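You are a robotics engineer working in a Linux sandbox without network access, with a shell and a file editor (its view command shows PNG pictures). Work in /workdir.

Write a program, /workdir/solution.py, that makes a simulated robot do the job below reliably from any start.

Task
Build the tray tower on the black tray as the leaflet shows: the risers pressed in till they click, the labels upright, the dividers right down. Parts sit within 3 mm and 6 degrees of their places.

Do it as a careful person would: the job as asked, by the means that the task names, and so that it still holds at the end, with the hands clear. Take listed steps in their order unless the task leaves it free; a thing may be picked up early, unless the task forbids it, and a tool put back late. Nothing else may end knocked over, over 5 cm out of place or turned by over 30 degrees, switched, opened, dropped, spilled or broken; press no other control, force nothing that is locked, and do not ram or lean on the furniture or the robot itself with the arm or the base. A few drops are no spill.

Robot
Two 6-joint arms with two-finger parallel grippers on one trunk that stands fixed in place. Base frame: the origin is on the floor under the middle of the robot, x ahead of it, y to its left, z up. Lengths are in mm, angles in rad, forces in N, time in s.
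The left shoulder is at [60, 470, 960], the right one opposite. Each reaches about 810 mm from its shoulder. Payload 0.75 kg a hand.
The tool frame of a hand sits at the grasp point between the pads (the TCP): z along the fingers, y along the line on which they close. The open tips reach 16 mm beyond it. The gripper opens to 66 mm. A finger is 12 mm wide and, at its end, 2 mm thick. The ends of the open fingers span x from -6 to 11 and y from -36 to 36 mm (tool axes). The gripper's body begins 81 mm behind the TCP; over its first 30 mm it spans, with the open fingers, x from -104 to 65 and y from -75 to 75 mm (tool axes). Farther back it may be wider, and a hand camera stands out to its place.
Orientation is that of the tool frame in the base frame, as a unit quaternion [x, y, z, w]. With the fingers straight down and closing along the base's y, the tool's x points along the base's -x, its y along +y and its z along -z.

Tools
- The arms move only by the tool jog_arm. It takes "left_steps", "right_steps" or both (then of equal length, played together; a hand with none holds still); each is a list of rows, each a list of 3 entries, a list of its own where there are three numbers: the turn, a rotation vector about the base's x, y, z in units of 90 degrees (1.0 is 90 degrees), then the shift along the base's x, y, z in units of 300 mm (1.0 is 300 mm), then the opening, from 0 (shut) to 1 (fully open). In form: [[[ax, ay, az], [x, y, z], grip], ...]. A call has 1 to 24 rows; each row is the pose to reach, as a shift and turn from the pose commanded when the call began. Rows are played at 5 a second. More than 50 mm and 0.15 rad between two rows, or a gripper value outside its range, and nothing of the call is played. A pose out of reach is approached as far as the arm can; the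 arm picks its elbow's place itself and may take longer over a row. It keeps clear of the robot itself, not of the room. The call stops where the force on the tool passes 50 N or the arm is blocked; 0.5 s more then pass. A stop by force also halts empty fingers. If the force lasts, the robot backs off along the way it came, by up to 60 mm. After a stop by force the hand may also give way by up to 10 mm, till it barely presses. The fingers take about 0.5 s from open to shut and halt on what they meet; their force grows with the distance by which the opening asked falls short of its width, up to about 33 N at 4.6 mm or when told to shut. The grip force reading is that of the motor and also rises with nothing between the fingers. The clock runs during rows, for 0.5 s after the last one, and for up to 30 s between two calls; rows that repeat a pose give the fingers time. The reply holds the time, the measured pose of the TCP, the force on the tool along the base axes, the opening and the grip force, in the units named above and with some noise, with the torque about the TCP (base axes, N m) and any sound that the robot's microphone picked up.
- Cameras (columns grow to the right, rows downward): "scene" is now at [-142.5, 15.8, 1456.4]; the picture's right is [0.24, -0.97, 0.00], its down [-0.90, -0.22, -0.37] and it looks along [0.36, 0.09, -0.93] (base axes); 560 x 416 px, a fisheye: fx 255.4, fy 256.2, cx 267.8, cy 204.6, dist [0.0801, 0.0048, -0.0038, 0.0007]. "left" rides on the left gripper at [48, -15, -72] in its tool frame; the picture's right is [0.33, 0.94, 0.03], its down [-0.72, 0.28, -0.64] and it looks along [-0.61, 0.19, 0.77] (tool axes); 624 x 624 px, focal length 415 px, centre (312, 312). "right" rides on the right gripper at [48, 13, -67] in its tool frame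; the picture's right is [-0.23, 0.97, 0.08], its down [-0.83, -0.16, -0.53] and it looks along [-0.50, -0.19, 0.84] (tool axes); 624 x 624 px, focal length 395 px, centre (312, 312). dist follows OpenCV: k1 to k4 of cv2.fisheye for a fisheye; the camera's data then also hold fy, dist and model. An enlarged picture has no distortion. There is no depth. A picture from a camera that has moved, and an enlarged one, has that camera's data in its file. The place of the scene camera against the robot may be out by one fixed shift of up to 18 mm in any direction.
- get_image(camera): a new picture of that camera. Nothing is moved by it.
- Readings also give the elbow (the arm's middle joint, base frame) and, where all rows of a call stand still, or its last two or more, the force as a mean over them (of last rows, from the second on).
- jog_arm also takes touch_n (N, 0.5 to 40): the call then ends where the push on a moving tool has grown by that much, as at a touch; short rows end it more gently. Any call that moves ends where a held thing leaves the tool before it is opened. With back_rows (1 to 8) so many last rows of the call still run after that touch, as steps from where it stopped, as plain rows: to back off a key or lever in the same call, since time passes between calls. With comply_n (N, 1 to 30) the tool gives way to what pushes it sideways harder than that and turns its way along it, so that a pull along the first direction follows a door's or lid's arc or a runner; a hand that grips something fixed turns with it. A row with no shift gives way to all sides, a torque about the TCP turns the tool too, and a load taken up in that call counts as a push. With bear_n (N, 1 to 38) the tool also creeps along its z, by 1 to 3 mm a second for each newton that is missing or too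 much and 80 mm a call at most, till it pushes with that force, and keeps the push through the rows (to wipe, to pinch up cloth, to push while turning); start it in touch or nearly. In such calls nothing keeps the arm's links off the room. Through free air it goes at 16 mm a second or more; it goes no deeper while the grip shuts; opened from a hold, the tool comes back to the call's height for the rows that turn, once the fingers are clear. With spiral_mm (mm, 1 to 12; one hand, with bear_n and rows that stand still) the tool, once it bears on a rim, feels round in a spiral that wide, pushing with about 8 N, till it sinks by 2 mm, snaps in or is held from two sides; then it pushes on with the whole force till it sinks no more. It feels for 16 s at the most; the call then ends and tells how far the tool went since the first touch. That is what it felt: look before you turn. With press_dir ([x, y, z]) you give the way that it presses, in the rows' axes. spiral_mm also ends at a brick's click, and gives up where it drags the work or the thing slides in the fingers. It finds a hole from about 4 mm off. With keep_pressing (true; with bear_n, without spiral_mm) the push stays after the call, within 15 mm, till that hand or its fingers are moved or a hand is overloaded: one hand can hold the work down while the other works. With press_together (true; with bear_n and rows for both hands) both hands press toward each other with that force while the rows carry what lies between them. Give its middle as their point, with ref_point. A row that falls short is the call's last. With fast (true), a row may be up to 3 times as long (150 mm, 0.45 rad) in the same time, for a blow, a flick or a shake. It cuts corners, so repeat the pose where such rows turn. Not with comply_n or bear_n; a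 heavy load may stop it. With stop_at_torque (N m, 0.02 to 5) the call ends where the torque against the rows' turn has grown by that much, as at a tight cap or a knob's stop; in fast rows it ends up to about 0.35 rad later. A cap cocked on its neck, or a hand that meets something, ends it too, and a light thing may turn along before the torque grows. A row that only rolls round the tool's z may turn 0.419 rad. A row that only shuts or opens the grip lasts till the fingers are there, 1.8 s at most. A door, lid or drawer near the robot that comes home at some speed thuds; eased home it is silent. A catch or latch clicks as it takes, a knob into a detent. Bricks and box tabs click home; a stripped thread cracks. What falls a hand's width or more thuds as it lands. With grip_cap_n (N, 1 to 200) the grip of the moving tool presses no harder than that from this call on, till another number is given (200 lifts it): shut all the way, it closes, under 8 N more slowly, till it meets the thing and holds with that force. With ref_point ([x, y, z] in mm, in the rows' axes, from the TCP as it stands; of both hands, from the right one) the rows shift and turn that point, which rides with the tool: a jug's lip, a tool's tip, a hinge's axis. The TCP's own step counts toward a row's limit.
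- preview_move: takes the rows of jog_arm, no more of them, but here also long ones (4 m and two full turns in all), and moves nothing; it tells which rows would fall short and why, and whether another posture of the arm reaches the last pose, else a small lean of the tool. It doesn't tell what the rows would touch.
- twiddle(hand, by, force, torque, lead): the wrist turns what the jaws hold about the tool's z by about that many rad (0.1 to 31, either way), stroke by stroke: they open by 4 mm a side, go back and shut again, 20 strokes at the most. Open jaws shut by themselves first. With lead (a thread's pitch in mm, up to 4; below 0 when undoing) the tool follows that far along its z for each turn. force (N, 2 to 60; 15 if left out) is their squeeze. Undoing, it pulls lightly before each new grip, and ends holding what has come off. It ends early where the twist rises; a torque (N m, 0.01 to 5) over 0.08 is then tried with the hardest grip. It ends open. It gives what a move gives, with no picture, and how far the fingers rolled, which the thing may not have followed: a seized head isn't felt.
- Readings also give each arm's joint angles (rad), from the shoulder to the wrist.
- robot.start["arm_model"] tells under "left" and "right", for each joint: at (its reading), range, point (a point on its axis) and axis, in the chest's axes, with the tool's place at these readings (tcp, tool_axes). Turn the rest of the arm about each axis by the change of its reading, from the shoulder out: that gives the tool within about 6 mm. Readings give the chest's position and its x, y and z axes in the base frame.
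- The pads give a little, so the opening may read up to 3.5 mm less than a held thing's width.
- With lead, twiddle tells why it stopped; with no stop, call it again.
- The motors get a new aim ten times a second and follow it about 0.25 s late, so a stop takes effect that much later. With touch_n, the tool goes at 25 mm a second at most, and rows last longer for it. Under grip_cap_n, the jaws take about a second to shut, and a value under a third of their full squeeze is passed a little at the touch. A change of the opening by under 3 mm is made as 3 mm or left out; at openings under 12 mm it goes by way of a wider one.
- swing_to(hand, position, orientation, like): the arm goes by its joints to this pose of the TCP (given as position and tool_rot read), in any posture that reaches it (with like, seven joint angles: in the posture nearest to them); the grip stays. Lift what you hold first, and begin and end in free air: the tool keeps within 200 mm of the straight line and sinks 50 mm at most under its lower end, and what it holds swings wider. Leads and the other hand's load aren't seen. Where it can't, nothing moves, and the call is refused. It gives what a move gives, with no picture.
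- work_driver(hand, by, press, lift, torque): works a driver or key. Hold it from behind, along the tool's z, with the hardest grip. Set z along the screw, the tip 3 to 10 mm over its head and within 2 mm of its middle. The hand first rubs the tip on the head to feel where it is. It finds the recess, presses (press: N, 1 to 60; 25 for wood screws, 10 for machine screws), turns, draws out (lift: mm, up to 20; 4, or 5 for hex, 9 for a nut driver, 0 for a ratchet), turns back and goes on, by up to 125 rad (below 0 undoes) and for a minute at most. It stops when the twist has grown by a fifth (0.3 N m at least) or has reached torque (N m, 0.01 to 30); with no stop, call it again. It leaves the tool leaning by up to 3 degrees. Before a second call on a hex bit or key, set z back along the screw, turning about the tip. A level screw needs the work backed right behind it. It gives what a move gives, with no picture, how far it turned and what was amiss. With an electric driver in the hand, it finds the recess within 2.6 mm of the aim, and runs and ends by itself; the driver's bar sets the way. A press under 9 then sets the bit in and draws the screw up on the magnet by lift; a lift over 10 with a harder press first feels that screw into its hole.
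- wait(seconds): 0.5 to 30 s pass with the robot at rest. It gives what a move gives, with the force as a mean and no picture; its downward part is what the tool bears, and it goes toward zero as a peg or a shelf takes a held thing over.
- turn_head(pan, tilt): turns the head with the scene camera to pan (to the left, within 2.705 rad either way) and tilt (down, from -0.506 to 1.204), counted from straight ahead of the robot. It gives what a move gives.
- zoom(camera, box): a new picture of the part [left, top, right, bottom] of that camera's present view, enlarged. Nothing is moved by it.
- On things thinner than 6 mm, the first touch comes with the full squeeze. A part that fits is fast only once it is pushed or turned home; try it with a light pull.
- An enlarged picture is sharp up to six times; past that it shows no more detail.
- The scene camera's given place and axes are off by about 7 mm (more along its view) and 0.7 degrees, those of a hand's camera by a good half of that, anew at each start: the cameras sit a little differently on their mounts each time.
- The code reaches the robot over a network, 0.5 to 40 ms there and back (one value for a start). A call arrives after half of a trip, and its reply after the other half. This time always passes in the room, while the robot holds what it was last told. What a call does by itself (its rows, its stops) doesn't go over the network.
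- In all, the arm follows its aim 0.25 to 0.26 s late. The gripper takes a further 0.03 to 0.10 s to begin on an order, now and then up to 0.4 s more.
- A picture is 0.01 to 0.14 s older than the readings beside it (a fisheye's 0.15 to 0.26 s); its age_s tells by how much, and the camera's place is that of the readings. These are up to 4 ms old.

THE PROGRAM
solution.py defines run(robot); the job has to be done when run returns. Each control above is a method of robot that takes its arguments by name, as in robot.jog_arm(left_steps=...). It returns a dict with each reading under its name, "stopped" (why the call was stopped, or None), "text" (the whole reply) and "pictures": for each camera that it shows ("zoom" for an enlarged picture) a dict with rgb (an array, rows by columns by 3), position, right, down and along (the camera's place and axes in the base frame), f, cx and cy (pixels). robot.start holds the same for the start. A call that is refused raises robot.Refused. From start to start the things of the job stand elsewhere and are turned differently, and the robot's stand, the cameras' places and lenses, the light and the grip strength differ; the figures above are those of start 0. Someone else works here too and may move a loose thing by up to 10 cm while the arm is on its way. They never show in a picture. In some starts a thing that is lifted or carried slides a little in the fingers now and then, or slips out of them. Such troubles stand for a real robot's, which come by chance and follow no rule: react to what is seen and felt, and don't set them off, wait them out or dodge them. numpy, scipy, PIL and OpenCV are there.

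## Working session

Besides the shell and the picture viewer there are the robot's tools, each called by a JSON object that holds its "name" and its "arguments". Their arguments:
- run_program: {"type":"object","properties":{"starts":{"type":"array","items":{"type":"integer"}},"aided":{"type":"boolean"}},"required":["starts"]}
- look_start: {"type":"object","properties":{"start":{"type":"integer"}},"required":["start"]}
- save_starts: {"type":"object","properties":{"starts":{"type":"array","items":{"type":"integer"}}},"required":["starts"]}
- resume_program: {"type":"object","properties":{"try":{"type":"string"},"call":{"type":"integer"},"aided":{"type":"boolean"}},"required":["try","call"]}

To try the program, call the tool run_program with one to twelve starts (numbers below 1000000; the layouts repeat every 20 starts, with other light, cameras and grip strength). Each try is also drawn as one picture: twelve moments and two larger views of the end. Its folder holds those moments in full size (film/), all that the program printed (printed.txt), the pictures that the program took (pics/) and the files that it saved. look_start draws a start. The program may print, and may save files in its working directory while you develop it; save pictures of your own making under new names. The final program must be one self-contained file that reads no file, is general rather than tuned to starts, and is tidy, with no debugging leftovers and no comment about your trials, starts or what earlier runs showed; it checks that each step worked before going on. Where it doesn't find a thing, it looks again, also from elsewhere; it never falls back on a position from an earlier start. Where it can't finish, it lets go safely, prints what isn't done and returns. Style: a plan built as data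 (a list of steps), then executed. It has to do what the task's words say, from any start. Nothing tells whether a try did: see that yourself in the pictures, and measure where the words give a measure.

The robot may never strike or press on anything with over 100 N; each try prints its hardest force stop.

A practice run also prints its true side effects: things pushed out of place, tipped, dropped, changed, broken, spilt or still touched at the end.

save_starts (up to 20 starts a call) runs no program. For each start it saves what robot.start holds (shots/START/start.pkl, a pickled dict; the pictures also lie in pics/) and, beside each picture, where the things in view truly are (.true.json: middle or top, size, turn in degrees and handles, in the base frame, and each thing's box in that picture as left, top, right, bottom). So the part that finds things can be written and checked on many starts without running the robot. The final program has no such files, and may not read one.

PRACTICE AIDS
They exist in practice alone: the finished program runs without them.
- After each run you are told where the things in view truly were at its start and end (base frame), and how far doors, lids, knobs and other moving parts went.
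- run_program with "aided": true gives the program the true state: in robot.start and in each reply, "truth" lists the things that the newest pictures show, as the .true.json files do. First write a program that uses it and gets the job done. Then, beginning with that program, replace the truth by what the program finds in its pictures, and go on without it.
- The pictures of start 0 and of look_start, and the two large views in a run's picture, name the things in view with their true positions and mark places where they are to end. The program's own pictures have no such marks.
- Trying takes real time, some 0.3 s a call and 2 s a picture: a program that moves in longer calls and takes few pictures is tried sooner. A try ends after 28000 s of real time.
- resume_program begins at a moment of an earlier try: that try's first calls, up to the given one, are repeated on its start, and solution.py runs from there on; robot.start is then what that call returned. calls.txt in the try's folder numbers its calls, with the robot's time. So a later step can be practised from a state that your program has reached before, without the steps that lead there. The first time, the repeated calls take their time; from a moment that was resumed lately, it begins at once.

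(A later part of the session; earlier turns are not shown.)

```bash
cd /workdir && cat src/j_work.py src/k_job.py src/z_dev.py; cat tmp/smoke.py
```

```text
# ---------------------------------------------------------------------------
# Picking, passing, putting and pressing, with a look before and after each
# ---------------------------------------------------------------------------

def pointing(position, heading, tilt):
    """A pose of the tool whose fingers are tilted from straight down toward a heading."""
    return shift(*position) @ turn(Z, heading) @ turn(Y, np.pi - tilt)


class Worker:
    GAZE = np.array([-0.42, 0.0, 0.9])      # from the tool toward the middle of its camera's view

    def __init__(self, robot):
        self.world = World()
        self.arms = [Arm(robot, self.world, name) for name in ("left", "right")]
        self.bench = Bench(robot, self.world)
        self.planner = Planner(self.bench, self.arms)

    def travel(self, arm, tool):
        arm.withdraw()
        arm.follow(self.planner.room(arm.base).way(arm, arm.solve(tool)), 24.0 if arm.held else 38.0, rest=2)

    def park(self, arm):
        """Takes an arm out of the way: beside the trunk or, with a part, over its own side of the table."""
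        arm.withdraw()
        angles = arm.solve(pointing((200, arm.side * 720, 1090), arm.side * 0.9, 0.3))
        if arm.held:
            room, tool = self.planner.room(arm.base), arm.hand.frame()
            choices = [arm.drawn_in(tool, *mm) * (0, 1, 1, 1, 1, 1) for mm in product((0, 50, 100, 150), (0, 60, 120))]
            angles = next((angles for angles in choices if np.isfinite(arm.strain(angles))
                           and room.arm_gap(arm, angles, 0, arm.held) > 12), arm.angles)
        if norm(arm.angles - angles) > 0.2:
            self.travel(arm, arm.tool_at(angles))

    def call(self, arm, tool):
        """Brings one arm in, with the other out of its way."""
        self.park(self.arms[arm is self.arms[0]])
        self.travel(arm, tool)

    def gaze(self, arm, spot, distance, heading=0.0, tilt=0.0):
        """Turns an arm's camera on a spot, from as steeply above as it reaches. Tells whether it does."""
        bearing, room = np.arctan2(*(spot - arm.chain.shoulder)[1::-1]), self.planner.still_room()
        for lean in sorted(np.arange(-0.4, 1.0, 0.1), key=abs):
            tool = (shift(*spot) @ turn(Z, bearing) @ turn(Y, -lean) @ pointing((0, 0, 0), heading, tilt)
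                    @ shift(*-distance * self.GAZE))
            if arm.strain(arm.solve(tool)) < 1.5 and room.arm_gap(arm, arm.solve(tool), arm.opening) > 11:
                self.call(arm, tool)
                return True
        return False

    def calibrate(self, arm):
        """Learns the errors of an arm's readings from pictures of its fingers, a tray near it and the black tray."""
        trays = [thing for thing in self.bench.things if thing.kind in TRAYS and thing.parent]
        near, black = min(trays, key=lambda tray: norm(tray.middle() - arm.chain.shoulder)), self.bench.tower
        for tray, distance, heading, tilt in ((near, 200, 0.0, 0.0), (near, 130, 1.3, -0.3), (near, 150, -1.3, -0.2),
                                              (black, 260, -0.5, 0.0), (black, 150, 0.7, 0.0)):
            reached = self.gaze(arm, tray.middle(), distance, heading, tilt)
            for opening in (25, FULL_OPENING) if heading == 0 else ():
                arm.grip(opening)
                arm.find_fingers()
            if reached:
                observe(self.world, [arm.shoot()], [tray], 4000)

    def see(self, arms, things):
        shots = [arm.shoot() for arm in arms] + [self.bench.head.shoot(things[0].corners())]
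        for thing in things:
            thing.unsettle()
        missed = observe(self.world, shots, things)
        for thing in missed:
            if not (thing.in_hand() or thing.fitted or thing.parent in missed or thing is self.bench.tower):
                thing.lose()
        if missed:
            raise Trouble(f"the {missed[-1].name} is not where it was thought to be")

    def hunt(self):
        """Looks for what is missing with the hands' cameras: where it was last, at the rack and all over the table."""
        bench = self.bench
        spots = [thing.middle()[:2] for thing in bench.missing() + bench.all(RACK) if thing.local[2, 3]]
        for spot in spots + [(x, y) for y in range(-540, 541, 270) for x in (370, 640)]:
            spot = np.r_[spot, bench.level() + 20]
            for arm in sorted(self.arms, key=lambda arm: norm(arm.chain.shoulder - spot)):
                if bench.missing() and not arm.held and self.gaze(arm, spot, 240):
                    bench.look_through([arm.shoot()])
                    for thing in bench.missing():
                        bench.find(thing)
                    break

    def close_in(self, part, hold, tool, away):
        """Brings the open fingers round a part from where away(mm) is, and shuts them."""
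        arm, grasp = hold
        arm.exit = arm.hand.frame()
        self.see([arm], [part])
        arm.glide(away(HOVER / 3))
        self.see([arm], [part])
        arm.glide(tool())
        arm.settle(tool(), [PINCH], 0.9)
        arm.grasp = grasp
        arm.grip(0)
        if not arm.feels_part():
            raise Trouble(f"the fingers have missed the {part.name}")

    def reach_down(self, part, hold, spin):
        def tool():
            return part.frame() @ spin @ hold.grasp.frame(part.scale)

        hold.arm.withdraw()
        hold.arm.opening = hold.grasp.opening
        self.call(hold.arm, shift(z=HOVER) @ tool())
        self.close_in(part, hold, tool, lambda mm: shift(z=mm) @ tool())

    def pick(self, part, hold, spin):
        part.unsettle(5)
        self.reach_down(part, hold, spin)
        hold.arm.take(part)
        hold.arm.exit = shift(z=HOVER) @ hold.arm.hand.frame()
        hold.arm.withdraw()
        self.see([hold.arm], [part])

    def hand_over(self, part, giver, taker, meeting):
        spin = self.planner.match(part, giver.grasp, taker.grasp)[0]

        def tool():
            return part.frame() @ spin @ taker.grasp.frame(part.scale)

        self.call(giver.arm, meeting)
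        taker.arm.opening = taker.grasp.opening
        self.travel(taker.arm, tool() @ shift(z=-HOVER))
        self.close_in(part, taker, tool, lambda mm: tool() @ shift(z=-mm))
        giver.arm.held, giver.arm.exit = None, giver.arm.hand.frame() @ shift(z=-HOVER)
        taker.arm.take(part)
        giver.arm.withdraw()
        self.see([taker.arm], [part])

    def put(self, arm, seat, spin):
        """Lowers the held part into its seat, lifting it and aiming anew while it lands on the rim.

        A plate goes in with one corner first, which is then moved up to the end of the slot.
        """
        part, kind = arm.held, arm.held.kind

        def tool(height, slant=0):
            return seat.frame() @ spin @ shift(z=height) @ turn(Y, slant * kind.dip / part.shape.high[0]) @ inv(part.local)

        def detour(height):
            return (seat.frame() @ spin)[:3, 0] * slant * kind.dip / 2 * (1 if height < 8.5 else -1)

        def feet():
            return carry(part.sized(part.local), part.shape.corners[part.shape.corners[:, 2] == 0])

        self.call(arm, tool(HOVER))
        arm.exit, arm.clicked = arm.hand.frame(), False
        self.see([arm], seat.with_base(part))
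        slant = min((-1, 1), key=lambda slant: arm.strain(arm.solve(tool(kind.entry, slant))))
        for _ in range(5):
            arm.glide(shift(*detour(HOVER)) @ tool(kind.entry + kind.dip + 5, slant))
            self.see([arm], seat.with_base(part))
            arm.settle(shift(*detour(HOVER)) @ tool(kind.entry + kind.dip + 4, slant), feet(), 0.9)
            arm.press(tool(kind.entry - 7 - 0.8 * kind.dip, slant), kind.forces[0],
                      sway=seat.frame()[:3, 1] * kind.dip / 3, detour=detour)
            part.unsettle(2)
            self.see([arm], seat.with_base(part))
            if seat.has_entered(part):
                return self.push_in(arm, part, seat, tool(0), kind.forces[1])
            arm.glide(shift(z=8) @ arm.hand.frame())
        raise Trouble(f"the {part.name} does not go into its seat")

    def push_in(self, arm, part, seat, tool, force):
        """Pushes the gripped part down its seat, lets go of it and looks how far it has got."""
        part.attach(seat.base, all_round(1, 1))
        arm.held, arm.exit = None, shift(z=HOVER) @ tool
        arm.press(tool, force, 4.0, seat.frame()[:3, 0] * part.kind.dip / 3)
        short = arm.miss(tool)[2]
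        arm.exit = shift(z=HOVER) @ arm.hand.frame()
        arm.withdraw()
        part.clicked = arm.clicked
        if part.clicked or short < 2 and part.kind is not RISER:
            part.attach(seat.base, all_round(0.7, 0.7 / part.shape.radius / DEG), seat.nearest(part))
        else:
            part.attach(seat.base, doubt(0.7, 0.7, 2, 3, 3, 0.5), shift(z=max(short, 2.5)) @ seat.nearest(part))
        self.see([arm], seat.with_base(part))

    def press_home(self, part, seat):
        hold, stance = self.planner.pressing(part, seat)
        self.reach_down(part, hold, stance.frame)
        hold.arm.clicked = False
        tool = seat.nearest(part) @ stance.frame @ hold.grasp.frame(part.scale)
        self.push_in(hold.arm, part, seat, tool, part.kind.forces[2])

    def lay_down(self, arm):
        """Sets the held part down on a free spot of the table, if there is one, and lets go."""
        part, room = arm.held, self.planner.still_room()
        drop = self.bench.level() + 14 - part.corners()[:, 2].min()
        for back, swing in product((0, 60, 120, 180, -60), sorted(np.arange(-1, 1, 0.1), key=abs)):
            angles = arm.drawn_in(arm.hand.frame(), drop, back) + swing * np.eye(6)[0]
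            if np.isfinite(arm.strain(angles)) and room.arm_gap(arm, angles, arm.grasp.opening, part) > 12:
                tool = arm.tool_at(angles)
                self.call(arm, shift(z=HOVER) @ tool)
                arm.exit = arm.hand.frame()
                arm.glide(shift(z=-14) @ tool, 8.0)
                arm.held = None
                part.attach(self.bench.table)
                return arm.withdraw()


# ---------------------------------------------------------------------------
# The plan, and working through it
# ---------------------------------------------------------------------------

Step = namedtuple("Step", "kind base local")


def tower_plan(labels):
    """The leaflet's steps: a kind of part, the tray that takes it, and its place in that tray's axes."""
    across, steps = turn(Z, np.pi / 2), []
    for tray, label, next_tray in zip((BLACK_TRAY, BLUE_TRAY), labels, (BLUE_TRAY, PEN_TRAY)):
        steps.append(Step(label, tray, shift(-HALF_LENGTH - 2.5, 0, FLOOR) @ across))
        steps += [Step(RISER, tray, shift(x, y, RISER_SEAT)) for x, y in SOCKETS]
        steps.append(Step(next_tray, tray, shift(z=STOREY)))
    steps.append(Step(LONG_DIVIDER, PEN_TRAY, shift(z=FLOOR)))
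    return steps + [Step(SHORT_DIVIDER, PEN_TRAY, shift(x, 0, FLOOR) @ across) for x in NOTCHES]


class Builder(Worker):
    def prepare(self):
        """Finds the kit, reads the leaflet and gives the steps."""
        for arm in self.arms:
            arm.glide(shift(z=70) @ arm.hand.frame(), 25.0, rest=0)
            self.park(arm)
        self.bench.survey()
        for arm in self.arms[::-1]:
            self.calibrate(arm)
        self.bench.read_leaflet()
        self.bench.find_clutter()
        self.hunt()
        steps = tower_plan(self.bench.labels)
        site = self.planner.site(steps)
        return steps if site is None else [Step(BLACK_TRAY, None, inv(self.bench.table.frame()) @ site)] + steps

    def choose(self, kind, seat):
        """Of the loose parts of a kind, the one that is on its way or else the easiest to bring."""
        loose = [part for part in self.bench.all(kind) if part.parent and not part.fitted]
        loose = [part for part in loose if part.shape is kind.shape] or loose
        if not loose:
            raise Trouble(f"no {kind.name} is to be seen")
        return loose[0] if len(loose) == 1 else min(loose, key=lambda part: self.planner.route(part, seat.frame())[0])

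    def advance(self, part, seat):
        """Takes a part over the next leg of its way to a seat."""
        legs = self.planner.route(part, seat.frame())[1]
        if not legs:
            raise Trouble(f"no grasp takes the {part.name} to its place")
        (first, start), (second, stance) = legs[:2]
        if first.arm.held is not part:
            self.pick(part, first, start.frame)
        elif second is not first:
            self.hand_over(part, first, second, stance.frame)
        else:
            self.put(first.arm, seat, stance.frame)

    def recover(self):
        """Clears the view and finds everything anew."""
        for arm in sorted(self.arms, key=lambda arm: bool(arm.held)):
            self.park(arm)
        self.bench.survey()
        self.hunt()

    def do(self, step):
        """Works at a step till its part is seen to sit in its place, and a riser is heard to click."""
        seat = Seat(self.bench.all(step.base)[0] if step.base else self.bench.table, step.local)
        presses = 0
        for troubles in range(7):
            try:
                if troubles:
                    self.recover()
                while True:
                    part = self.choose(step.kind, seat)
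                    if part.parent is not seat.base or not seat.has_entered(part):
                        self.advance(part, seat)
                    elif seat.is_home(part, presses):
                        seat.keep(part)
                        return True
                    elif presses < 5:
                        presses += 1
                        self.press_home(part, seat)
                    else:
                        return False
            except Trouble as trouble:
                print(trouble)
        return False

    def finish(self):
        for arm in sorted(self.arms, key=lambda arm: bool(arm.held)):
            with suppress(Trouble):
                arm.withdraw()
                if arm.held:
                    self.lay_down(arm)
                self.park(arm)


def run(robot):
    builder = Builder(robot)
    steps = builder.prepare()
    while steps and builder.do(steps[0]):
        steps.pop(0)
    builder.finish()
    print(f"Not fitted: {', '.join(step.kind.name for step in steps)}." if steps else "The tower is built.")

# ======================= DEV =======================
import pickle, time, os, traceback
np.set_printoptions(precision=2,suppress=True,linewidth=220)
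LOG=open('log.txt','w')
def log(*a): print(*a,file=LOG,flush=True)
class Spy:
    def __init__(s,r): s.r=r; s.start=r.start; s.Refused=r.Refused; s.truth=r.start.get('truth'); s.n=0; s.t=0
    def __getattr__(s,k):
        def f(**a):
            s.n+=1; o=getattr(s.r,k)(**a)
            if o.get('pictures') and o.get('truth'): s.truth=o['truth']
            s.t=o.get('time_s',s.t)
            if k not in('zoom','get_image'):
                extra=[l for l in o['text'].split('\n') if not l.startswith(('left_','right_','chest','head ','time','left joints','right joints','stops so far'))]
                if o['stopped'] or any('played' not in l or 'ound' in l for l in extra): log('   !',s.n,s.t,k,o['stopped'],extra)
            return o
        return f
def overlay(s,k=1.5,gam=0.7,text=''):
    im=np.uint8(255*(s.view.rgb[:,:,::-1]/255.)**gam); k=k*624/im.shape[0]
    im=cv2.resize(im,None,fx=k,fy=k,interpolation=cv2.INTER_CUBIC)
    for p,f,o in zip(s.pixels,s.found,s.outline):
        cv2.circle(im,tuple(np.int32(((p+.5)*k-.5)*16)),14,((0,255,0) if o else (0,255,255)) if f else (0,0,255),-1,cv2.LINE_AA,4)
    cv2.putText(im,text,(4,20),0,0.7,(255,0,255),2)
    return im
NL=[0]
def dump(world,shots,tag,things=()):
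    NL[0]+=1; name=f'L{NL[0]:03d}_{tag}'; N=world.nodes
    st=[{k:(N.index(v) if isinstance(v,Node) else v) for k,v in vars(n).items() if k not in('world','shape','chain','kind') and not (isinstance(v,(list,tuple)) and any(isinstance(u,Node) for u in v))}|{'cls':type(n).__name__,'sid':SID(n.shape)} for n in N]
    sh=[dict(png=cv2.imencode('.png',v.rgb)[1],f=v.focal,centre=v.centre,stated=v.stated,cam=N.index(c)) for v,c in shots]
    pickle.dump(dict(scale=world.scale,cov=np.float32(world.covariance),nodes=st,shots=sh,things=[N.index(t) for t in things],truth=SPY[0].truth),open(name+'.pkl','wb'))
    return name
def SID(s): return None if s is None else (s.material,len(s.solids),tuple(s.low.round(0)),tuple(s.high.round(0)),len(s.edges))
SPY=[None]
_init=Look.__init__; LAST=[]
def _look(self,world,shots,things,*a,**k): _init(self,world,shots,things,*a,**k); LAST.append(self); del LAST[:-12]
Look.__init__=_look
_observe=observe
def observe(world,shots,things,*a,**k):
    name=dump(world,shots,things[0].name.replace(' ','_'),things); t=time.time(); LAST.clear()
    ok=_observe(world,shots,things,*a,**k); l=[l for l in LAST if l.things is things][-1]
    txt=' '.join(f'{t.name[:3]}:{l.tally(t)[0]:.0f}/{l.tally(t)[1]:.2f}' for t in things)
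    log('  ',name[:4],SPY[0].n,f'|x|={norm(LAST[0].fit.x):.1f}',txt,'WIDE'*(l is not LAST[1]),'FAILED' if ok else '',f'{time.time()-t:.1f}s')
    if l.fit.sights: cv2.imwrite(f'{name}.jpg',np.hstack([cv2.resize(overlay(s,1.25,text=name+' '+txt),(780,780)) for s in l.fit.sights]))
    return ok

MOV=[]
_send=Arm.send
def _s(self,aims,**k):
    q0,a0=self.angles.copy(),self.aim.copy(); _send(self,aims,**k)
    MOV.append(dict(n=SPY[0].n,h=self.name,q0=q0,a0=a0,a1=aims[-1],q1=self.angles.copy(),rows=len(aims),F=self.read('force'),M=self.read('moment'),qr=self.read('joint angles')[Chain.MOVING]*self.chain.signs))
Arm.send=_s

_find=Bench.find
def _f(s,t):
    t0=time.time(); ok=_find(s,t); log('    find',t.name,ok,t.middle().round(),f'lean {lean_of(t.frame())/DEG:.0f} {time.time()-t0:.1f}s'); return ok
Bench.find=_f
def tru(t):
    T=SPY[0].truth
    if not T or not isinstance(t,Thing): return ''
    key={'black tray':'tray','blue tray':'tray','pen tray':'pen'}.get(t.name,t.name.split()[-1]); c=[u for u in T if key in u['name']]
    if not c: return ''
    u=min(c,key=lambda u:norm(u['centre']-t.middle()))
    return f"[{t.name} true {np.array(u['centre'])} yaw {u['yaw']} tilt {u['tilt']} est-true {(t.middle()-u['centre']).round(1)} lean {lean_of(t.frame())/DEG:.1f}]"
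def gs(h):
    R=h.grasp.rotation; return f"{h.arm.name[0]}{np.arctan2(R[0,2],-R[2,2])/DEG:.0f}{'f' if R[1,1]<0 else ''}@{h.grasp.point.round()}"
def desc(a):
    return a.name if isinstance(a,(Thing,Arm,Kind)) else gs(a) if isinstance(a,Hold) else a.kind.name+str(a.local[:3,3]) if isinstance(a,Step) else ''
def trace(cls,name,after=None):
    f=getattr(cls,name)
    def g(self,*a,**k):
        if not after: log('=' if name=='do' else '>',SPY[0].n,SPY[0].t,f'r{time.time()-T0:.0f}',name,*filter(None,map(desc,a)))
        try: return f(self,*a,**k)
        finally:
            if after: after(self,*a)
    setattr(cls,name,g)
T0=time.time()
for n in('pick','hand_over','put','push_in','press_home','calibrate','hunt','lay_down'): trace(Worker,n)
for n in('do','recover'): trace(Builder,n)
trace(Worker,'see',lambda s,arms,things:log('     ',tru(things[0])))
trace(Arm,'grip',lambda a,o:log('    grip',o,'w',a.read('grip_width'),a.read('gripper_force')))
trace(Arm,'bear',lambda a,T,st,F:log('    bear',SPY[0].n,f'{F:.0f}N','off',(carry(a.hand.frame(),PINCH)-carry(PT[0],PINCH)).round(1),'F',a.read('force'),'CLICK'*a.clicked))
PT=[None]; _press=Arm.press
def _p(s,T,*a,**k): PT[0]=T; return _press(s,T,*a,**k)
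Arm.press=_p
trace(Seat,'has_entered',lambda s,p:log('    misfit',s.misfit(p,(0,0,0)).round(1),'rise',round(s.rise(p),1),'lean',round(lean_of(p.frame())/DEG,1)))
_print=print
def print(*a,**k):
    _print(*a,**k)
    if not k:
        log('PRINT',SPY[0].n,*a)
        if SPY[0].truth: pickle.dump(SPY[0].truth,open(f'truth{SPY[0].n}.pkl','wb'))
_run=run
def run(robot):
    SPY[0]=Spy(robot)
    try: _run(SPY[0])
    except Exception: log(traceback.format_exc()); _print(traceback.format_exc()[-90:])
    pickle.dump(MOV,open('moves.pkl','wb'))
    _print('calls',SPY[0].n,'real',round(time.time()-T0))
"""offline flow test of solution.py: ideal arms, no hand pictures"""
import sys,os,pickle; sys.path.insert(0,'/workdir/tmp')
from fake import Fake
os.makedirs('/tmp/smoke'+sys.argv[1],exist_ok=True); os.chdir('/tmp/smoke'+sys.argv[1])
src=open('/workdir/solution.py').read(); i=src.find('# ======================= DEV'); i=len(src) if i<0 else i
exec(compile(src[:i],'solution.py','exec'))
observe=lambda *a,**k: []
Arm.find_fingers=lambda s: True
Arm.shoot=lambda s: B[0].bench.tiles[0]
exec(compile('\n'*src[:i].count('\n')+src[i:],'solution.py','exec')); observe=lambda *a,**k: []
B=[]; _i=Builder.__init__
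def init(s,r): B.append(s); _i(s,r)
Builder.__init__=init
_see=Worker.see
def see(s,arms,things):
    sh=s.bench.head.shoot; s.bench.head.shoot=lambda p: s.bench.tiles[0]
    try: _see(s,arms,things)
    finally: s.bench.head.shoot=sh
Worker.see=see
class Sim(Fake):
    def __init__(s,n):
        super().__init__(n); s.state={k:v for k,v in s.start.items() if k not in('pictures',)}; s.jogs=0
        s.T={h:pose(Rotation.from_quat(s.start[h+'_tool_rot']).as_matrix(),s.start[h+'_position']) for h in('left','right')}; s.q={}
    def jog_arm(s,**k):
        s.jogs+=1; (key,rows),=[(a,b) for a,b in k.items() if a.endswith('steps')]; h=key[:-6]; arm=B[0].arms[h=='right']; last=np.zeros((2,3))
        for r in rows:
            d=np.array(r[:2])-last; last=np.array(r[:2]); assert norm(d[1])*300<50.01 and 0<=r[2]<=1
        s.T[h]=nudged(s.T[h],np.r_[last[1]*300,last[0]*np.pi/2]); c=arm.chain.inverse(s.T[h]); s.q[h]=np.clip(s.q.get(h,arm.angles),c-Arm.STICTION,c+Arm.STICTION); T=arm.chain.forward(s.q[h])[0]
        f=sys._getframe(); text=''
        while f:
            if f.f_code.co_name=='push_in' and f.f_locals['part'].kind is RISER: text='heard: snap'
            f=f.f_back
        s.state=dict(s.state,stopped=None,text=text,**{h+'_position':T[:3,3],h+'_tool_rot':Rotation.from_matrix(T[:3,:3]).as_quat(),h+'_grip_width':rows[-1][2]*66 or arm.grasp.width})
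        return s.state
r=Sim(int(sys.argv[1])); run(r); print('jogs',r.jogs,file=sys.stderr)
```

```bash
cd /workdir && for i in $(seq 1 100); do if ps aux | grep -v grep | grep -q smoke.py; then sleep 5; else break; fi; done; cat tmp/a.txt; tail -5 /tmp/smoke0/log.txt
```

```text
jogs 387
The tower is built.
calls 399 real 87
      
    misfit [ 0. -0.  0.] rise 0.0 lean 0.0
   ! 398 0.0 jog_arm None ['']
   ! 399 0.0 jog_arm None ['']
PRINT 399 The tower is built.
```

{"name": "run_program", "arguments": {"starts": [40,44,47,48,50,53,59,62], "aided": true}}

```text
start 40: the program ran to its end; ended at 1031 s after 865 calls; force stops 0; side effects: none; picture: runs/017_start40/film.png
truly, at the start (base frame, mm): memo tray middle [629.0, 70.0, 768.0], turned -89.0 degrees; memo tray middle [592.0, 342.0, 768.0], turned -89.0 degrees; pen tray middle [535.0, -149.0, 764.0], turned -90.0 degrees; label plate middle [432.0, 482.0, 768.0], turned 71.0 degrees; label plate middle [467.0, 470.0, 768.0], turned 71.0 degrees; long divider middle [630.0, -301.0, 768.0], turned -1.0 degrees; short divider middle [630.0, -323.0, 768.0], turned -1.0 degrees; short divider middle [629.0, -345.0, 768.0], turned -1.0 degrees; short divider middle [629.0, -367.0, 768.0], turned -1.0 degrees; tray riser middle [558.0, 509.0, 791.0], turned 109.0 degrees; tray riser middle [593.0, 521.0, 791.0], turned 109.0 degrees; tray riser middle [628.0, 534.0, 791.0], turned 109.0 degrees; tray riser middle [663.0, 546.0, 791.0], turned 34.0 degrees; tray riser middle [570.0, 476.0, 791.0], turned 109.0 degrees; tray riser middle [605.0, 488.0, 791.0], turned -22.0 degrees; tray riser middle [640.0, 500.0, 791.0], turned -98.0 degrees
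truly, at the end (base frame, mm): memo tray middle [551.0, 111.0, 768.0], turned -80.0 degrees; memo tray middle [551.0, 111.0, 848.0], turned -80.0 degrees; pen tray middle [554.0, 111.0, 924.0], turned -80.0 degrees; label plate middle [445.0, 92.0, 766.0], turned -80.0 degrees; label plate middle [444.0, 92.0, 846.0], turned -80.0 degrees; long divider middle [554.0, 111.0, 925.0], turned -170.0 degrees; short divider middle [604.0, 121.0, 925.0], turned 100.0 degrees; short divider middle [554.0, 111.0, 925.0], turned 100.0 degrees; short divider middle [503.0, 102.0, 925.0], turned 100.0 degrees; tray riser middle [461.0, 184.0, 804.0], turned 67.0 degrees; tray riser middle [647.0, 39.0, 884.0], turned 135.0 degrees; tray riser middle [461.0, 184.0, 884.0], turned 73.0 degrees; tray riser middle [492.0, 11.0, 884.0], turned -106.0 degrees; tray riser middle [492.0, 12.0, 804.0], turned -158.0 degrees; round stamp middle [424.0, 738.0, 780.0], turned -107.0 degrees; oblong stamp middle [435.0, 665.0, 780.0], turned -117.0 degrees
The tower is built.
calls 865 real 1536

start 44: the program ran to its end; ended at 1034 s after 879 calls; force stops 0; side effects: none; picture: runs/017_start44/film.png
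truly, at the start (base frame, mm): memo tray middle [485.0, -164.0, 772.0], turned -103.0 degrees; memo tray middle [526.0, 77.0, 772.0], turned -104.0 degrees; pen tray middle [436.0, -397.0, 768.0], turned -103.0 degrees; label plate middle [486.0, 263.0, 772.0], turned 72.0 degrees; label plate middle [445.0, 276.0, 772.0], turned 72.0 degrees; long divider middle [396.0, -586.0, 772.0], turned -12.0 degrees; short divider middle [401.0, -561.0, 772.0], turned -12.0 degrees; short divider middle [406.0, -536.0, 772.0], turned -12.0 degrees; short divider middle [390.0, -611.0, 772.0], turned -12.0 degrees; tray riser middle [582.0, 308.0, 800.0], turned 173.0 degrees; tray riser middle [620.0, 288.0, 800.0], turned -160.0 degrees; tray riser middle [657.0, 268.0, 800.0], turned 3.0 degrees; tray riser middle [695.0, 248.0, 800.0], turned 45.0 degrees; tray riser middle [563.0, 272.0, 800.0], turned 62.0 degrees; tray riser middle [600.0, 252.0, 800.0], turned 124.0 degrees; tray riser middle [638.0, 232.0, 800.0], turned -83.0 degrees
truly, at the end (base frame, mm): memo tray middle [483.0, -161.0, 772.0], turned -104.0 degrees; memo tray middle [482.0, -161.0, 864.0], turned -104.0 degrees; pen tray middle [485.0, -162.0, 952.0], turned -103.0 degrees; label plate middle [362.0, -132.0, 770.0], turned -104.0 degrees; label plate middle [361.0, -133.0, 862.0], turned -103.0 degrees; long divider middle [485.0, -162.0, 954.0], turned 166.0 degrees; short divider middle [485.0, -162.0, 954.0], turned 77.0 degrees; short divider middle [544.0, -176.0, 954.0], turned -103.0 degrees; short divider middle [427.0, -148.0, 954.0], turned 76.0 degrees; tray riser middle [550.0, -282.0, 907.0], turned 98.0 degrees; tray riser middle [421.0, -43.0, 815.0], turned 157.0 degrees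; tray riser middle [373.0, -239.0, 907.0], turned -85.0 degrees; tray riser middle [374.0, -239.0, 815.0], turned 166.0 degrees; tray riser middle [598.0, -85.0, 907.0], turned -52.0 degrees; tray riser middle [598.0, -85.0, 815.0], turned 173.0 degrees; tray riser middle [421.0, -43.0, 907.0], turned 41.0 degrees
the blue tray has slipped out of the fingers
The tower is built.
calls 879 real 1619

start 47: the program ran to its end; ended at 1280 s after 1004 calls; force stops 0; side effects: none; picture: runs/017_start47/film.png
truly, at the start (base frame, mm): memo tray middle [533.0, -168.0, 772.0], turned -102.0 degrees; memo tray middle [468.0, -386.0, 772.0], turned 82.0 degrees; pen tray middle [545.0, 107.0, 768.0], turned 71.0 degrees; label plate middle [482.0, 308.0, 772.0], turned 100.0 degrees; label plate middle [521.0, 314.0, 772.0], turned 100.0 degrees; long divider middle [547.0, -542.0, 772.0], turned -15.0 degrees; tray riser middle [597.0, 291.0, 797.0], turned -13.0 degrees; tray riser middle [636.0, 298.0, 797.0], turned -49.0 degrees; tray riser middle [603.0, 254.0, 797.0], turned 14.0 degrees; oblong stamp middle [493.0, 595.0, 783.0], turned -50.0 degrees; round stamp middle [559.0, 700.0, 783.0], turned -39.0 degrees; round stamp middle [539.0, 532.0, 783.0], turned -130.0 degrees; round stamp middle [581.0, 592.0, 783.0], turned -107.0 degrees; oblong stamp middle [622.0, 699.0, 783.0], turned -147.0 degrees
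truly, at the end (base frame, mm): memo tray middle [533.0, -167.0, 772.0], turned -102.0 degrees; memo tray middle [532.0, -167.0, 857.0], turned -102.0 degrees; pen tray middle [535.0, -168.0, 938.0], turned 78.0 degrees; label plate middle [419.0, -143.0, 770.0], turned -102.0 degrees; label plate middle [419.0, -143.0, 855.0], turned -102.0 degrees; long divider middle [534.0, -169.0, 940.0], turned -12.0 degrees; short divider middle [534.0, -169.0, 940.0], turned 78.0 degrees; short divider middle [480.0, -157.0, 940.0], turned 78.0 degrees; short divider middle [589.0, -180.0, 940.0], turned -102.0 degrees; tray riser middle [637.0, -94.0, 896.0], turned 99.0 degrees; tray riser middle [433.0, -242.0, 896.0], turned 1.0 degrees; tray riser middle [598.0, -277.0, 896.0], turned 43.0 degrees; tray riser middle [472.0, -59.0, 896.0], turned -21.0 degrees
the blue tray is not where it was thought to be
The tower is built.
calls 1004 real 1860

start 48: the program ran to its end; ended at 408 s after 297 calls; force stops 0; side effects: tw riser4 is still touched; picture: runs/017_start48/film.png
truly, at the start (base frame, mm): memo tray middle [489.0, -61.0, 762.0], turned -85.0 degrees; memo tray middle [411.0, 177.0, 762.0], turned -80.0 degrees; pen tray middle [489.0, -284.0, 759.0], turned -88.0 degrees; label plate middle [354.0, 357.0, 762.0], turned 98.0 degrees; label plate middle [390.0, 363.0, 762.0], turned 98.0 degrees; long divider middle [471.0, -502.0, 762.0], turned 0.0 degrees; short divider middle [471.0, -480.0, 762.0], turned 0.0 degrees; short divider middle [471.0, -458.0, 762.0], turned 0.0 degrees; short divider middle [471.0, -524.0, 762.0], turned 0.0 degrees; tray riser middle [606.0, 425.0, 786.0], turned -129.0 degrees; tray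 riser middle [641.0, 412.0, 786.0], turned -22.0 degrees; tray riser middle [676.0, 398.0, 786.0], turned -98.0 degrees; tray riser middle [594.0, 391.0, 786.0], turned 69.0 degrees; tray riser middle [629.0, 378.0, 786.0], turned 69.0 degrees; tray riser middle [663.0, 365.0, 786.0], turned 100.0 degrees; tray riser middle [698.0, 352.0, 786.0], turned 69.0 degrees
truly, at the end (base frame, mm): memo tray middle [487.0, -61.0, 762.0], turned -84.0 degrees; memo tray middle [411.0, 177.0, 762.0], turned -80.0 degrees; pen tray middle [489.0, -284.0, 759.0], turned -88.0 degrees; label plate middle [379.0, -71.0, 761.0], turned -85.0 degrees; label plate middle [390.0, 363.0, 762.0], turned 98.0 degrees; long divider middle [471.0, -502.0, 762.0], turned 0.0 degrees; short divider middle [471.0, -480.0, 762.0], turned 0.0 degrees; short divider middle [471.0, -458.0, 762.0], turned 0.0 degrees; short divider middle [471.0, -524.0, 762.0], turned 0.0 degrees; tray riser middle [604.0, 426.0, 786.0], turned -129.0 degrees; tray riser middle [638.0, 413.0, 786.0], turned -23.0 degrees; tray riser middle [673.0, 399.0, 786.0], turned -98.0 degrees; tray riser middle [708.0, 386.0, 786.0], turned 69.0 degrees; tray riser middle [595.0, 391.0, 828.0], turned 70.0 degrees; tray riser middle [626.0, 380.0, 786.0], turned 69.0 degrees; tray riser middle [660.0, 366.0, 786.0], turned 100.0 degrees
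no grasp takes the riser to its place
no grasp takes the riser to its place
no grasp takes the riser to its place
no grasp takes the riser to its place
no grasp takes the riser to its place
no grasp takes the riser to its place
no grasp takes the riser to its place
Not fitted: riser, riser, riser, riser, blue tray, red label, riser, riser, riser, riser, pen tray, long divider, short divider, short divider, short divider.
calls 297 real 542

start 50: the program ran to its end; ended at 883 s after 807 calls; force stops 0; side effects: none; picture: runs/017_start50/film.png
truly, at the start (base frame, mm): memo tray middle [457.0, 81.0, 768.0], turned -77.0 degrees; memo tray middle [461.0, -159.0, 768.0], turned 95.0 degrees; pen tray middle [420.0, 310.0, 764.0], turned 98.0 degrees; label plate middle [313.0, 499.0, 768.0], turned 79.0 degrees; label plate middle [352.0, 492.0, 768.0], turned 79.0 degrees; long divider middle [575.0, -283.0, 768.0], turned 14.0 degrees; short divider middle [581.0, -306.0, 768.0], turned 14.0 degrees; short divider middle [587.0, -330.0, 768.0], turned 14.0 degrees; short divider middle [593.0, -353.0, 768.0], turned 14.0 degrees; tray riser middle [422.0, 545.0, 794.0], turned 76.0 degrees; tray riser middle [460.0, 532.0, 794.0], turned -137.0 degrees; tray riser middle [498.0, 519.0, 794.0], turned 59.0 degrees; tray riser middle [537.0, 507.0, 794.0], turned 72.0 degrees; tray riser middle [410.0, 508.0, 794.0], turned 98.0 degrees; tray riser middle [448.0, 496.0, 794.0], turned 173.0 degrees; tray riser middle [486.0, 483.0, 794.0], turned 44.0 degrees
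truly, at the end (base frame, mm): memo tray middle [453.0, 84.0, 768.0], turned -78.0 degrees; memo tray middle [453.0, 84.0, 855.0], turned -78.0 degrees; pen tray middle [457.0, 85.0, 937.0], turned 102.0 degrees; label plate middle [338.0, 60.0, 766.0], turned -78.0 degrees; label plate middle [338.0, 60.0, 853.0], turned -78.0 degrees; long divider middle [457.0, 85.0, 939.0], turned 12.0 degrees; short divider middle [512.0, 96.0, 939.0], turned 102.0 degrees; short divider middle [457.0, 85.0, 939.0], turned 102.0 degrees; short divider middle [402.0, 74.0, 939.0], turned 102.0 degrees; tray riser middle [353.0, 161.0, 895.0], turned 8.0 degrees; tray riser middle [521.0, 195.0, 895.0], turned -170.0 degrees; tray riser middle [392.0, -26.0, 808.0], turned 10.0 degrees; tray riser middle [392.0, -25.0, 895.0], turned 173.0 degrees; tray riser middle [353.0, 160.0, 808.0], turned -1.0 degrees; oblong stamp middle [213.0, 672.0, 779.0], turned -71.0 degrees; round stamp middle [283.0, 700.0, 779.0], turned -68.0 degrees
the long divider is not where it was thought to be
The tower is built.
calls 807 real 1523

start 53: the program ran to its end; ended at 864 s after 795 calls; force stops 0; side effects: none; picture: runs/017_start53/film.png
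truly, at the start (base frame, mm): memo tray middle [449.0, -43.0, 774.0], turned -94.0 degrees; memo tray middle [461.0, 207.0, 774.0], turned -105.0 degrees; pen tray middle [387.0, -298.0, 770.0], turned -94.0 degrees; label plate middle [478.0, 398.0, 774.0], turned 67.0 degrees; label plate middle [516.0, 382.0, 774.0], turned 67.0 degrees; long divider middle [353.0, -434.0, 774.0], turned 3.0 degrees; short divider middle [354.0, -459.0, 774.0], turned 3.0 degrees; short divider middle [355.0, -484.0, 774.0], turned 3.0 degrees; short divider middle [356.0, -508.0, 774.0], turned 3.0 degrees; tray riser middle [595.0, 385.0, 800.0], turned 89.0 degrees; tray riser middle [636.0, 384.0, 800.0], turned 89.0 degrees; tray riser middle [677.0, 384.0, 800.0], turned 162.0 degrees; tray riser middle [719.0, 384.0, 800.0], turned 89.0 degrees; tray riser middle [594.0, 345.0, 800.0], turned -11.0 degrees; tray riser middle [636.0, 345.0, 800.0], turned 89.0 degrees; tray riser middle [677.0, 345.0, 800.0], turned -11.0 degrees
truly, at the end (base frame, mm): memo tray middle [448.0, -41.0, 774.0], turned -95.0 degrees; memo tray middle [448.0, -41.0, 863.0], turned -95.0 degrees; pen tray middle [451.0, -42.0, 948.0], turned -94.0 degrees; label plate middle [328.0, -32.0, 772.0], turned -95.0 degrees; label plate middle [327.0, -31.0, 861.0], turned -95.0 degrees; long divider middle [451.0, -42.0, 950.0], turned 176.0 degrees; short divider middle [393.0, -37.0, 950.0], turned -94.0 degrees; short divider middle [450.0, -41.0, 950.0], turned -94.0 degrees; short divider middle [508.0, -46.0, 950.0], turned -94.0 degrees; tray riser middle [531.0, -146.0, 904.0], turned -52.0 degrees; tray riser middle [356.0, -132.0, 904.0], turned 87.0 degrees; tray riser middle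 [371.0, 63.0, 904.0], turned 109.0 degrees; tray riser middle [356.0, -131.0, 815.0], turned 11.0 degrees; tray riser middle [372.0, 63.0, 815.0], turned -43.0 degrees; tray riser middle [547.0, 50.0, 815.0], turned -60.0 degrees; tray riser middle [546.0, 49.0, 904.0], turned 49.0 degrees
The tower is built.
calls 795 real 1403

start 59: the program ran to its end; ended at 272 s after 192 calls; force stops 0; side effects: none; picture: runs/017_start59/film.png
truly, at the start (base frame, mm): memo tray middle [575.0, -43.0, 776.0], turned -79.0 degrees; memo tray middle [530.0, 178.0, 776.0], turned -73.0 degrees; pen tray middle [557.0, -277.0, 772.0], turned -74.0 degrees; label plate middle [324.0, 329.0, 776.0], turned -95.0 degrees; label plate middle [362.0, 325.0, 776.0], turned -95.0 degrees; long divider middle [691.0, -407.0, 776.0], turned 177.0 degrees; short divider middle [689.0, -431.0, 776.0], turned 177.0 degrees; short divider middle [688.0, -454.0, 776.0], turned 177.0 degrees; short divider middle [687.0, -477.0, 776.0], turned 177.0 degrees; tray riser middle [439.0, 375.0, 801.0], turned 170.0 degrees; tray riser middle [478.0, 378.0, 801.0], turned -155.0 degrees; tray riser middle [516.0, 382.0, 801.0], turned 158.0 degrees; tray riser middle [555.0, 385.0, 801.0], turned 50.0 degrees; tray riser middle [416.0, 346.0, 801.0], turned 105.0 degrees; tray riser middle [481.0, 342.0, 801.0], turned -73.0 degrees; tray riser middle [520.0, 345.0, 801.0], turned 88.0 degrees
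truly, at the end (base frame, mm): memo tray middle [543.0, -40.0, 776.0], turned -60.0 degrees; memo tray middle [530.0, 178.0, 776.0], turned -73.0 degrees; pen tray middle [557.0, -277.0, 772.0], turned -74.0 degrees; label plate middle [445.0, -97.0, 774.0], turned 121.0 degrees; label plate middle [362.0, 325.0, 776.0], turned -95.0 degrees; long divider middle [691.0, -407.0, 776.0], turned 177.0 degrees; short divider middle [689.0, -431.0, 776.0], turned 177.0 degrees; short divider middle [688.0, -454.0, 776.0], turned 177.0 degrees; short divider middle [687.0, -477.0, 776.0], turned 177.0 degrees; tray riser middle [439.0, 375.0, 801.0], turned 170.0 degrees; tray riser middle [478.0, 378.0, 801.0], turned -155.0 degrees; tray riser middle [516.0, 382.0, 801.0], turned 158.0 degrees; tray riser middle [555.0, 385.0, 801.0], turned 50.0 degrees; tray riser middle [416.0, 346.0, 801.0], turned 105.0 degrees; tray riser middle [481.0, 342.0, 801.0], turned -73.0 degrees; tray riser middle [520.0, 345.0, 801.0], turned 88.0 degrees
no grasp takes the riser to its place
no grasp takes the riser to its place
no grasp takes the riser to its place
no grasp takes the riser to its place
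no grasp takes the riser to its place
no grasp takes the riser to its place
no grasp takes the riser to its place
Not fitted: riser, riser, riser, riser, blue tray, green label, riser, riser, riser, riser, pen tray, long divider, short divider, short divider, short divider.
calls 192 real 391

start 62: the program ran to its end; ended at 780 s after 721 calls; force stops 0; side effects: none; picture: runs/017_start62/film.png
truly, at the start (base frame, mm): memo tray middle [438.0, -58.0, 776.0], turned -125.0 degrees; memo tray middle [445.0, 177.0, 776.0], turned -104.0 degrees; pen tray middle [377.0, -297.0, 773.0], turned -102.0 degrees; label plate middle [478.0, 380.0, 776.0], turned 103.0 degrees; label plate middle [514.0, 388.0, 776.0], turned 103.0 degrees; long divider middle [427.0, -433.0, 776.0], turned -7.0 degrees; short divider middle [424.0, -455.0, 776.0], turned -7.0 degrees; short divider middle [421.0, -477.0, 776.0], turned -7.0 degrees; short divider middle [418.0, -499.0, 776.0], turned -7.0 degrees; tray riser middle [595.0, 393.0, 800.0], turned 75.0 degrees; tray riser middle [631.0, 383.0, 800.0], turned 4.0 degrees; tray riser middle [666.0, 373.0, 800.0], turned 75.0 degrees; tray riser middle [702.0, 363.0, 800.0], turned 174.0 degrees; tray riser middle [585.0, 359.0, 800.0], turned 75.0 degrees; tray riser middle [621.0, 349.0, 800.0], turned -17.0 degrees; tray riser middle [657.0, 339.0, 800.0], turned 75.0 degrees
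truly, at the end (base frame, mm): memo tray middle [436.0, -55.0, 776.0], turned -125.0 degrees; memo tray middle [436.0, -55.0, 856.0], turned -125.0 degrees; pen tray middle [438.0, -57.0, 933.0], turned -125.0 degrees; label plate middle [347.0, 7.0, 774.0], turned 55.0 degrees; label plate middle [347.0, 7.0, 855.0], turned 55.0 degrees; long divider middle [438.0, -57.0, 935.0], turned 144.0 degrees; short divider middle [396.0, -27.0, 935.0], turned 54.0 degrees; short divider middle [438.0, -57.0, 935.0], turned 54.0 degrees; short divider middle [480.0, -87.0, 935.0], turned 55.0 degrees; tray riser middle [424.0, 60.0, 813.0], turned 40.0 degrees; tray riser middle [452.0, -175.0, 893.0], turned -120.0 degrees; tray riser middle [323.0, -83.0, 893.0], turned 25.0 degrees; tray riser middle [425.0, 61.0, 893.0], turned 141.0 degrees; tray riser middle [452.0, -175.0, 813.0], turned -4.0 degrees; tray riser middle [554.0, -31.0, 813.0], turned -125.0 degrees; tray riser middle [554.0, -31.0, 893.0], turned -96.0 degrees
The tower is built.
calls 721 real 1358
```

```bash
cd /workdir && mkdir -p bak && cp -r src bak/src_017; cat tmp/lg.sh tmp/pr.sh; ls runs/017_start44 | head -20; du -sh runs; df -h . | tail -1
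```

```text
#!/bin/bash
# lg.sh run from to : compact log
sed -n "$2,$3p" /workdir/runs/$1/log.txt | sed -E 's/ +/ /g; s/\[ /[/g; s/ \]/]/g; s/\. / /g; s/\.\]/]/g; s/ [0-9.]+s$//; s/^ \[[a-z ]+ true/ T/; s/ bear [0-9]+/ b/; s/ off / /; s/est-true/d/' | awk '/^ (b|T|grip|misfit) /{printf "%s;", $0; next} {printf "\n%s", $0}' | sed -E 's/ F \[[-0-9.]+ [-0-9.]+ ([-0-9.]+)\]/ F\1/g'
#!/bin/bash
# pr.sh run k before after : log round the k-th PRINT
n=$(grep -n "^PRINT" /workdir/runs/$1/log.txt | sed -n "$2p" | cut -d: -f1); /workdir/tmp/lg.sh $1 $((n>$3?n-$3:1)) $((n+${4:-0})); echo
L001_pen_tray.jpg
L001_pen_tray.pkl
L002_pen_tray.jpg
L002_pen_tray.pkl
L003_pen_tray.jpg
L003_pen_tray.pkl
L004_black_tray.jpg
L004_black_tray.pkl
L005_black_tray.jpg
L005_black_tray.pkl
L006_blue_tray.jpg
L006_blue_tray.pkl
L007_blue_tray.jpg
L007_blue_tray.pkl
L008_blue_tray.jpg
L008_blue_tray.pkl
L009_black_tray.jpg
L009_black_tray.pkl
L010_black_tray.jpg
L010_black_tray.pkl
4.6G	runs
/dev/vda        252G  6.6G   75G   9% /
```

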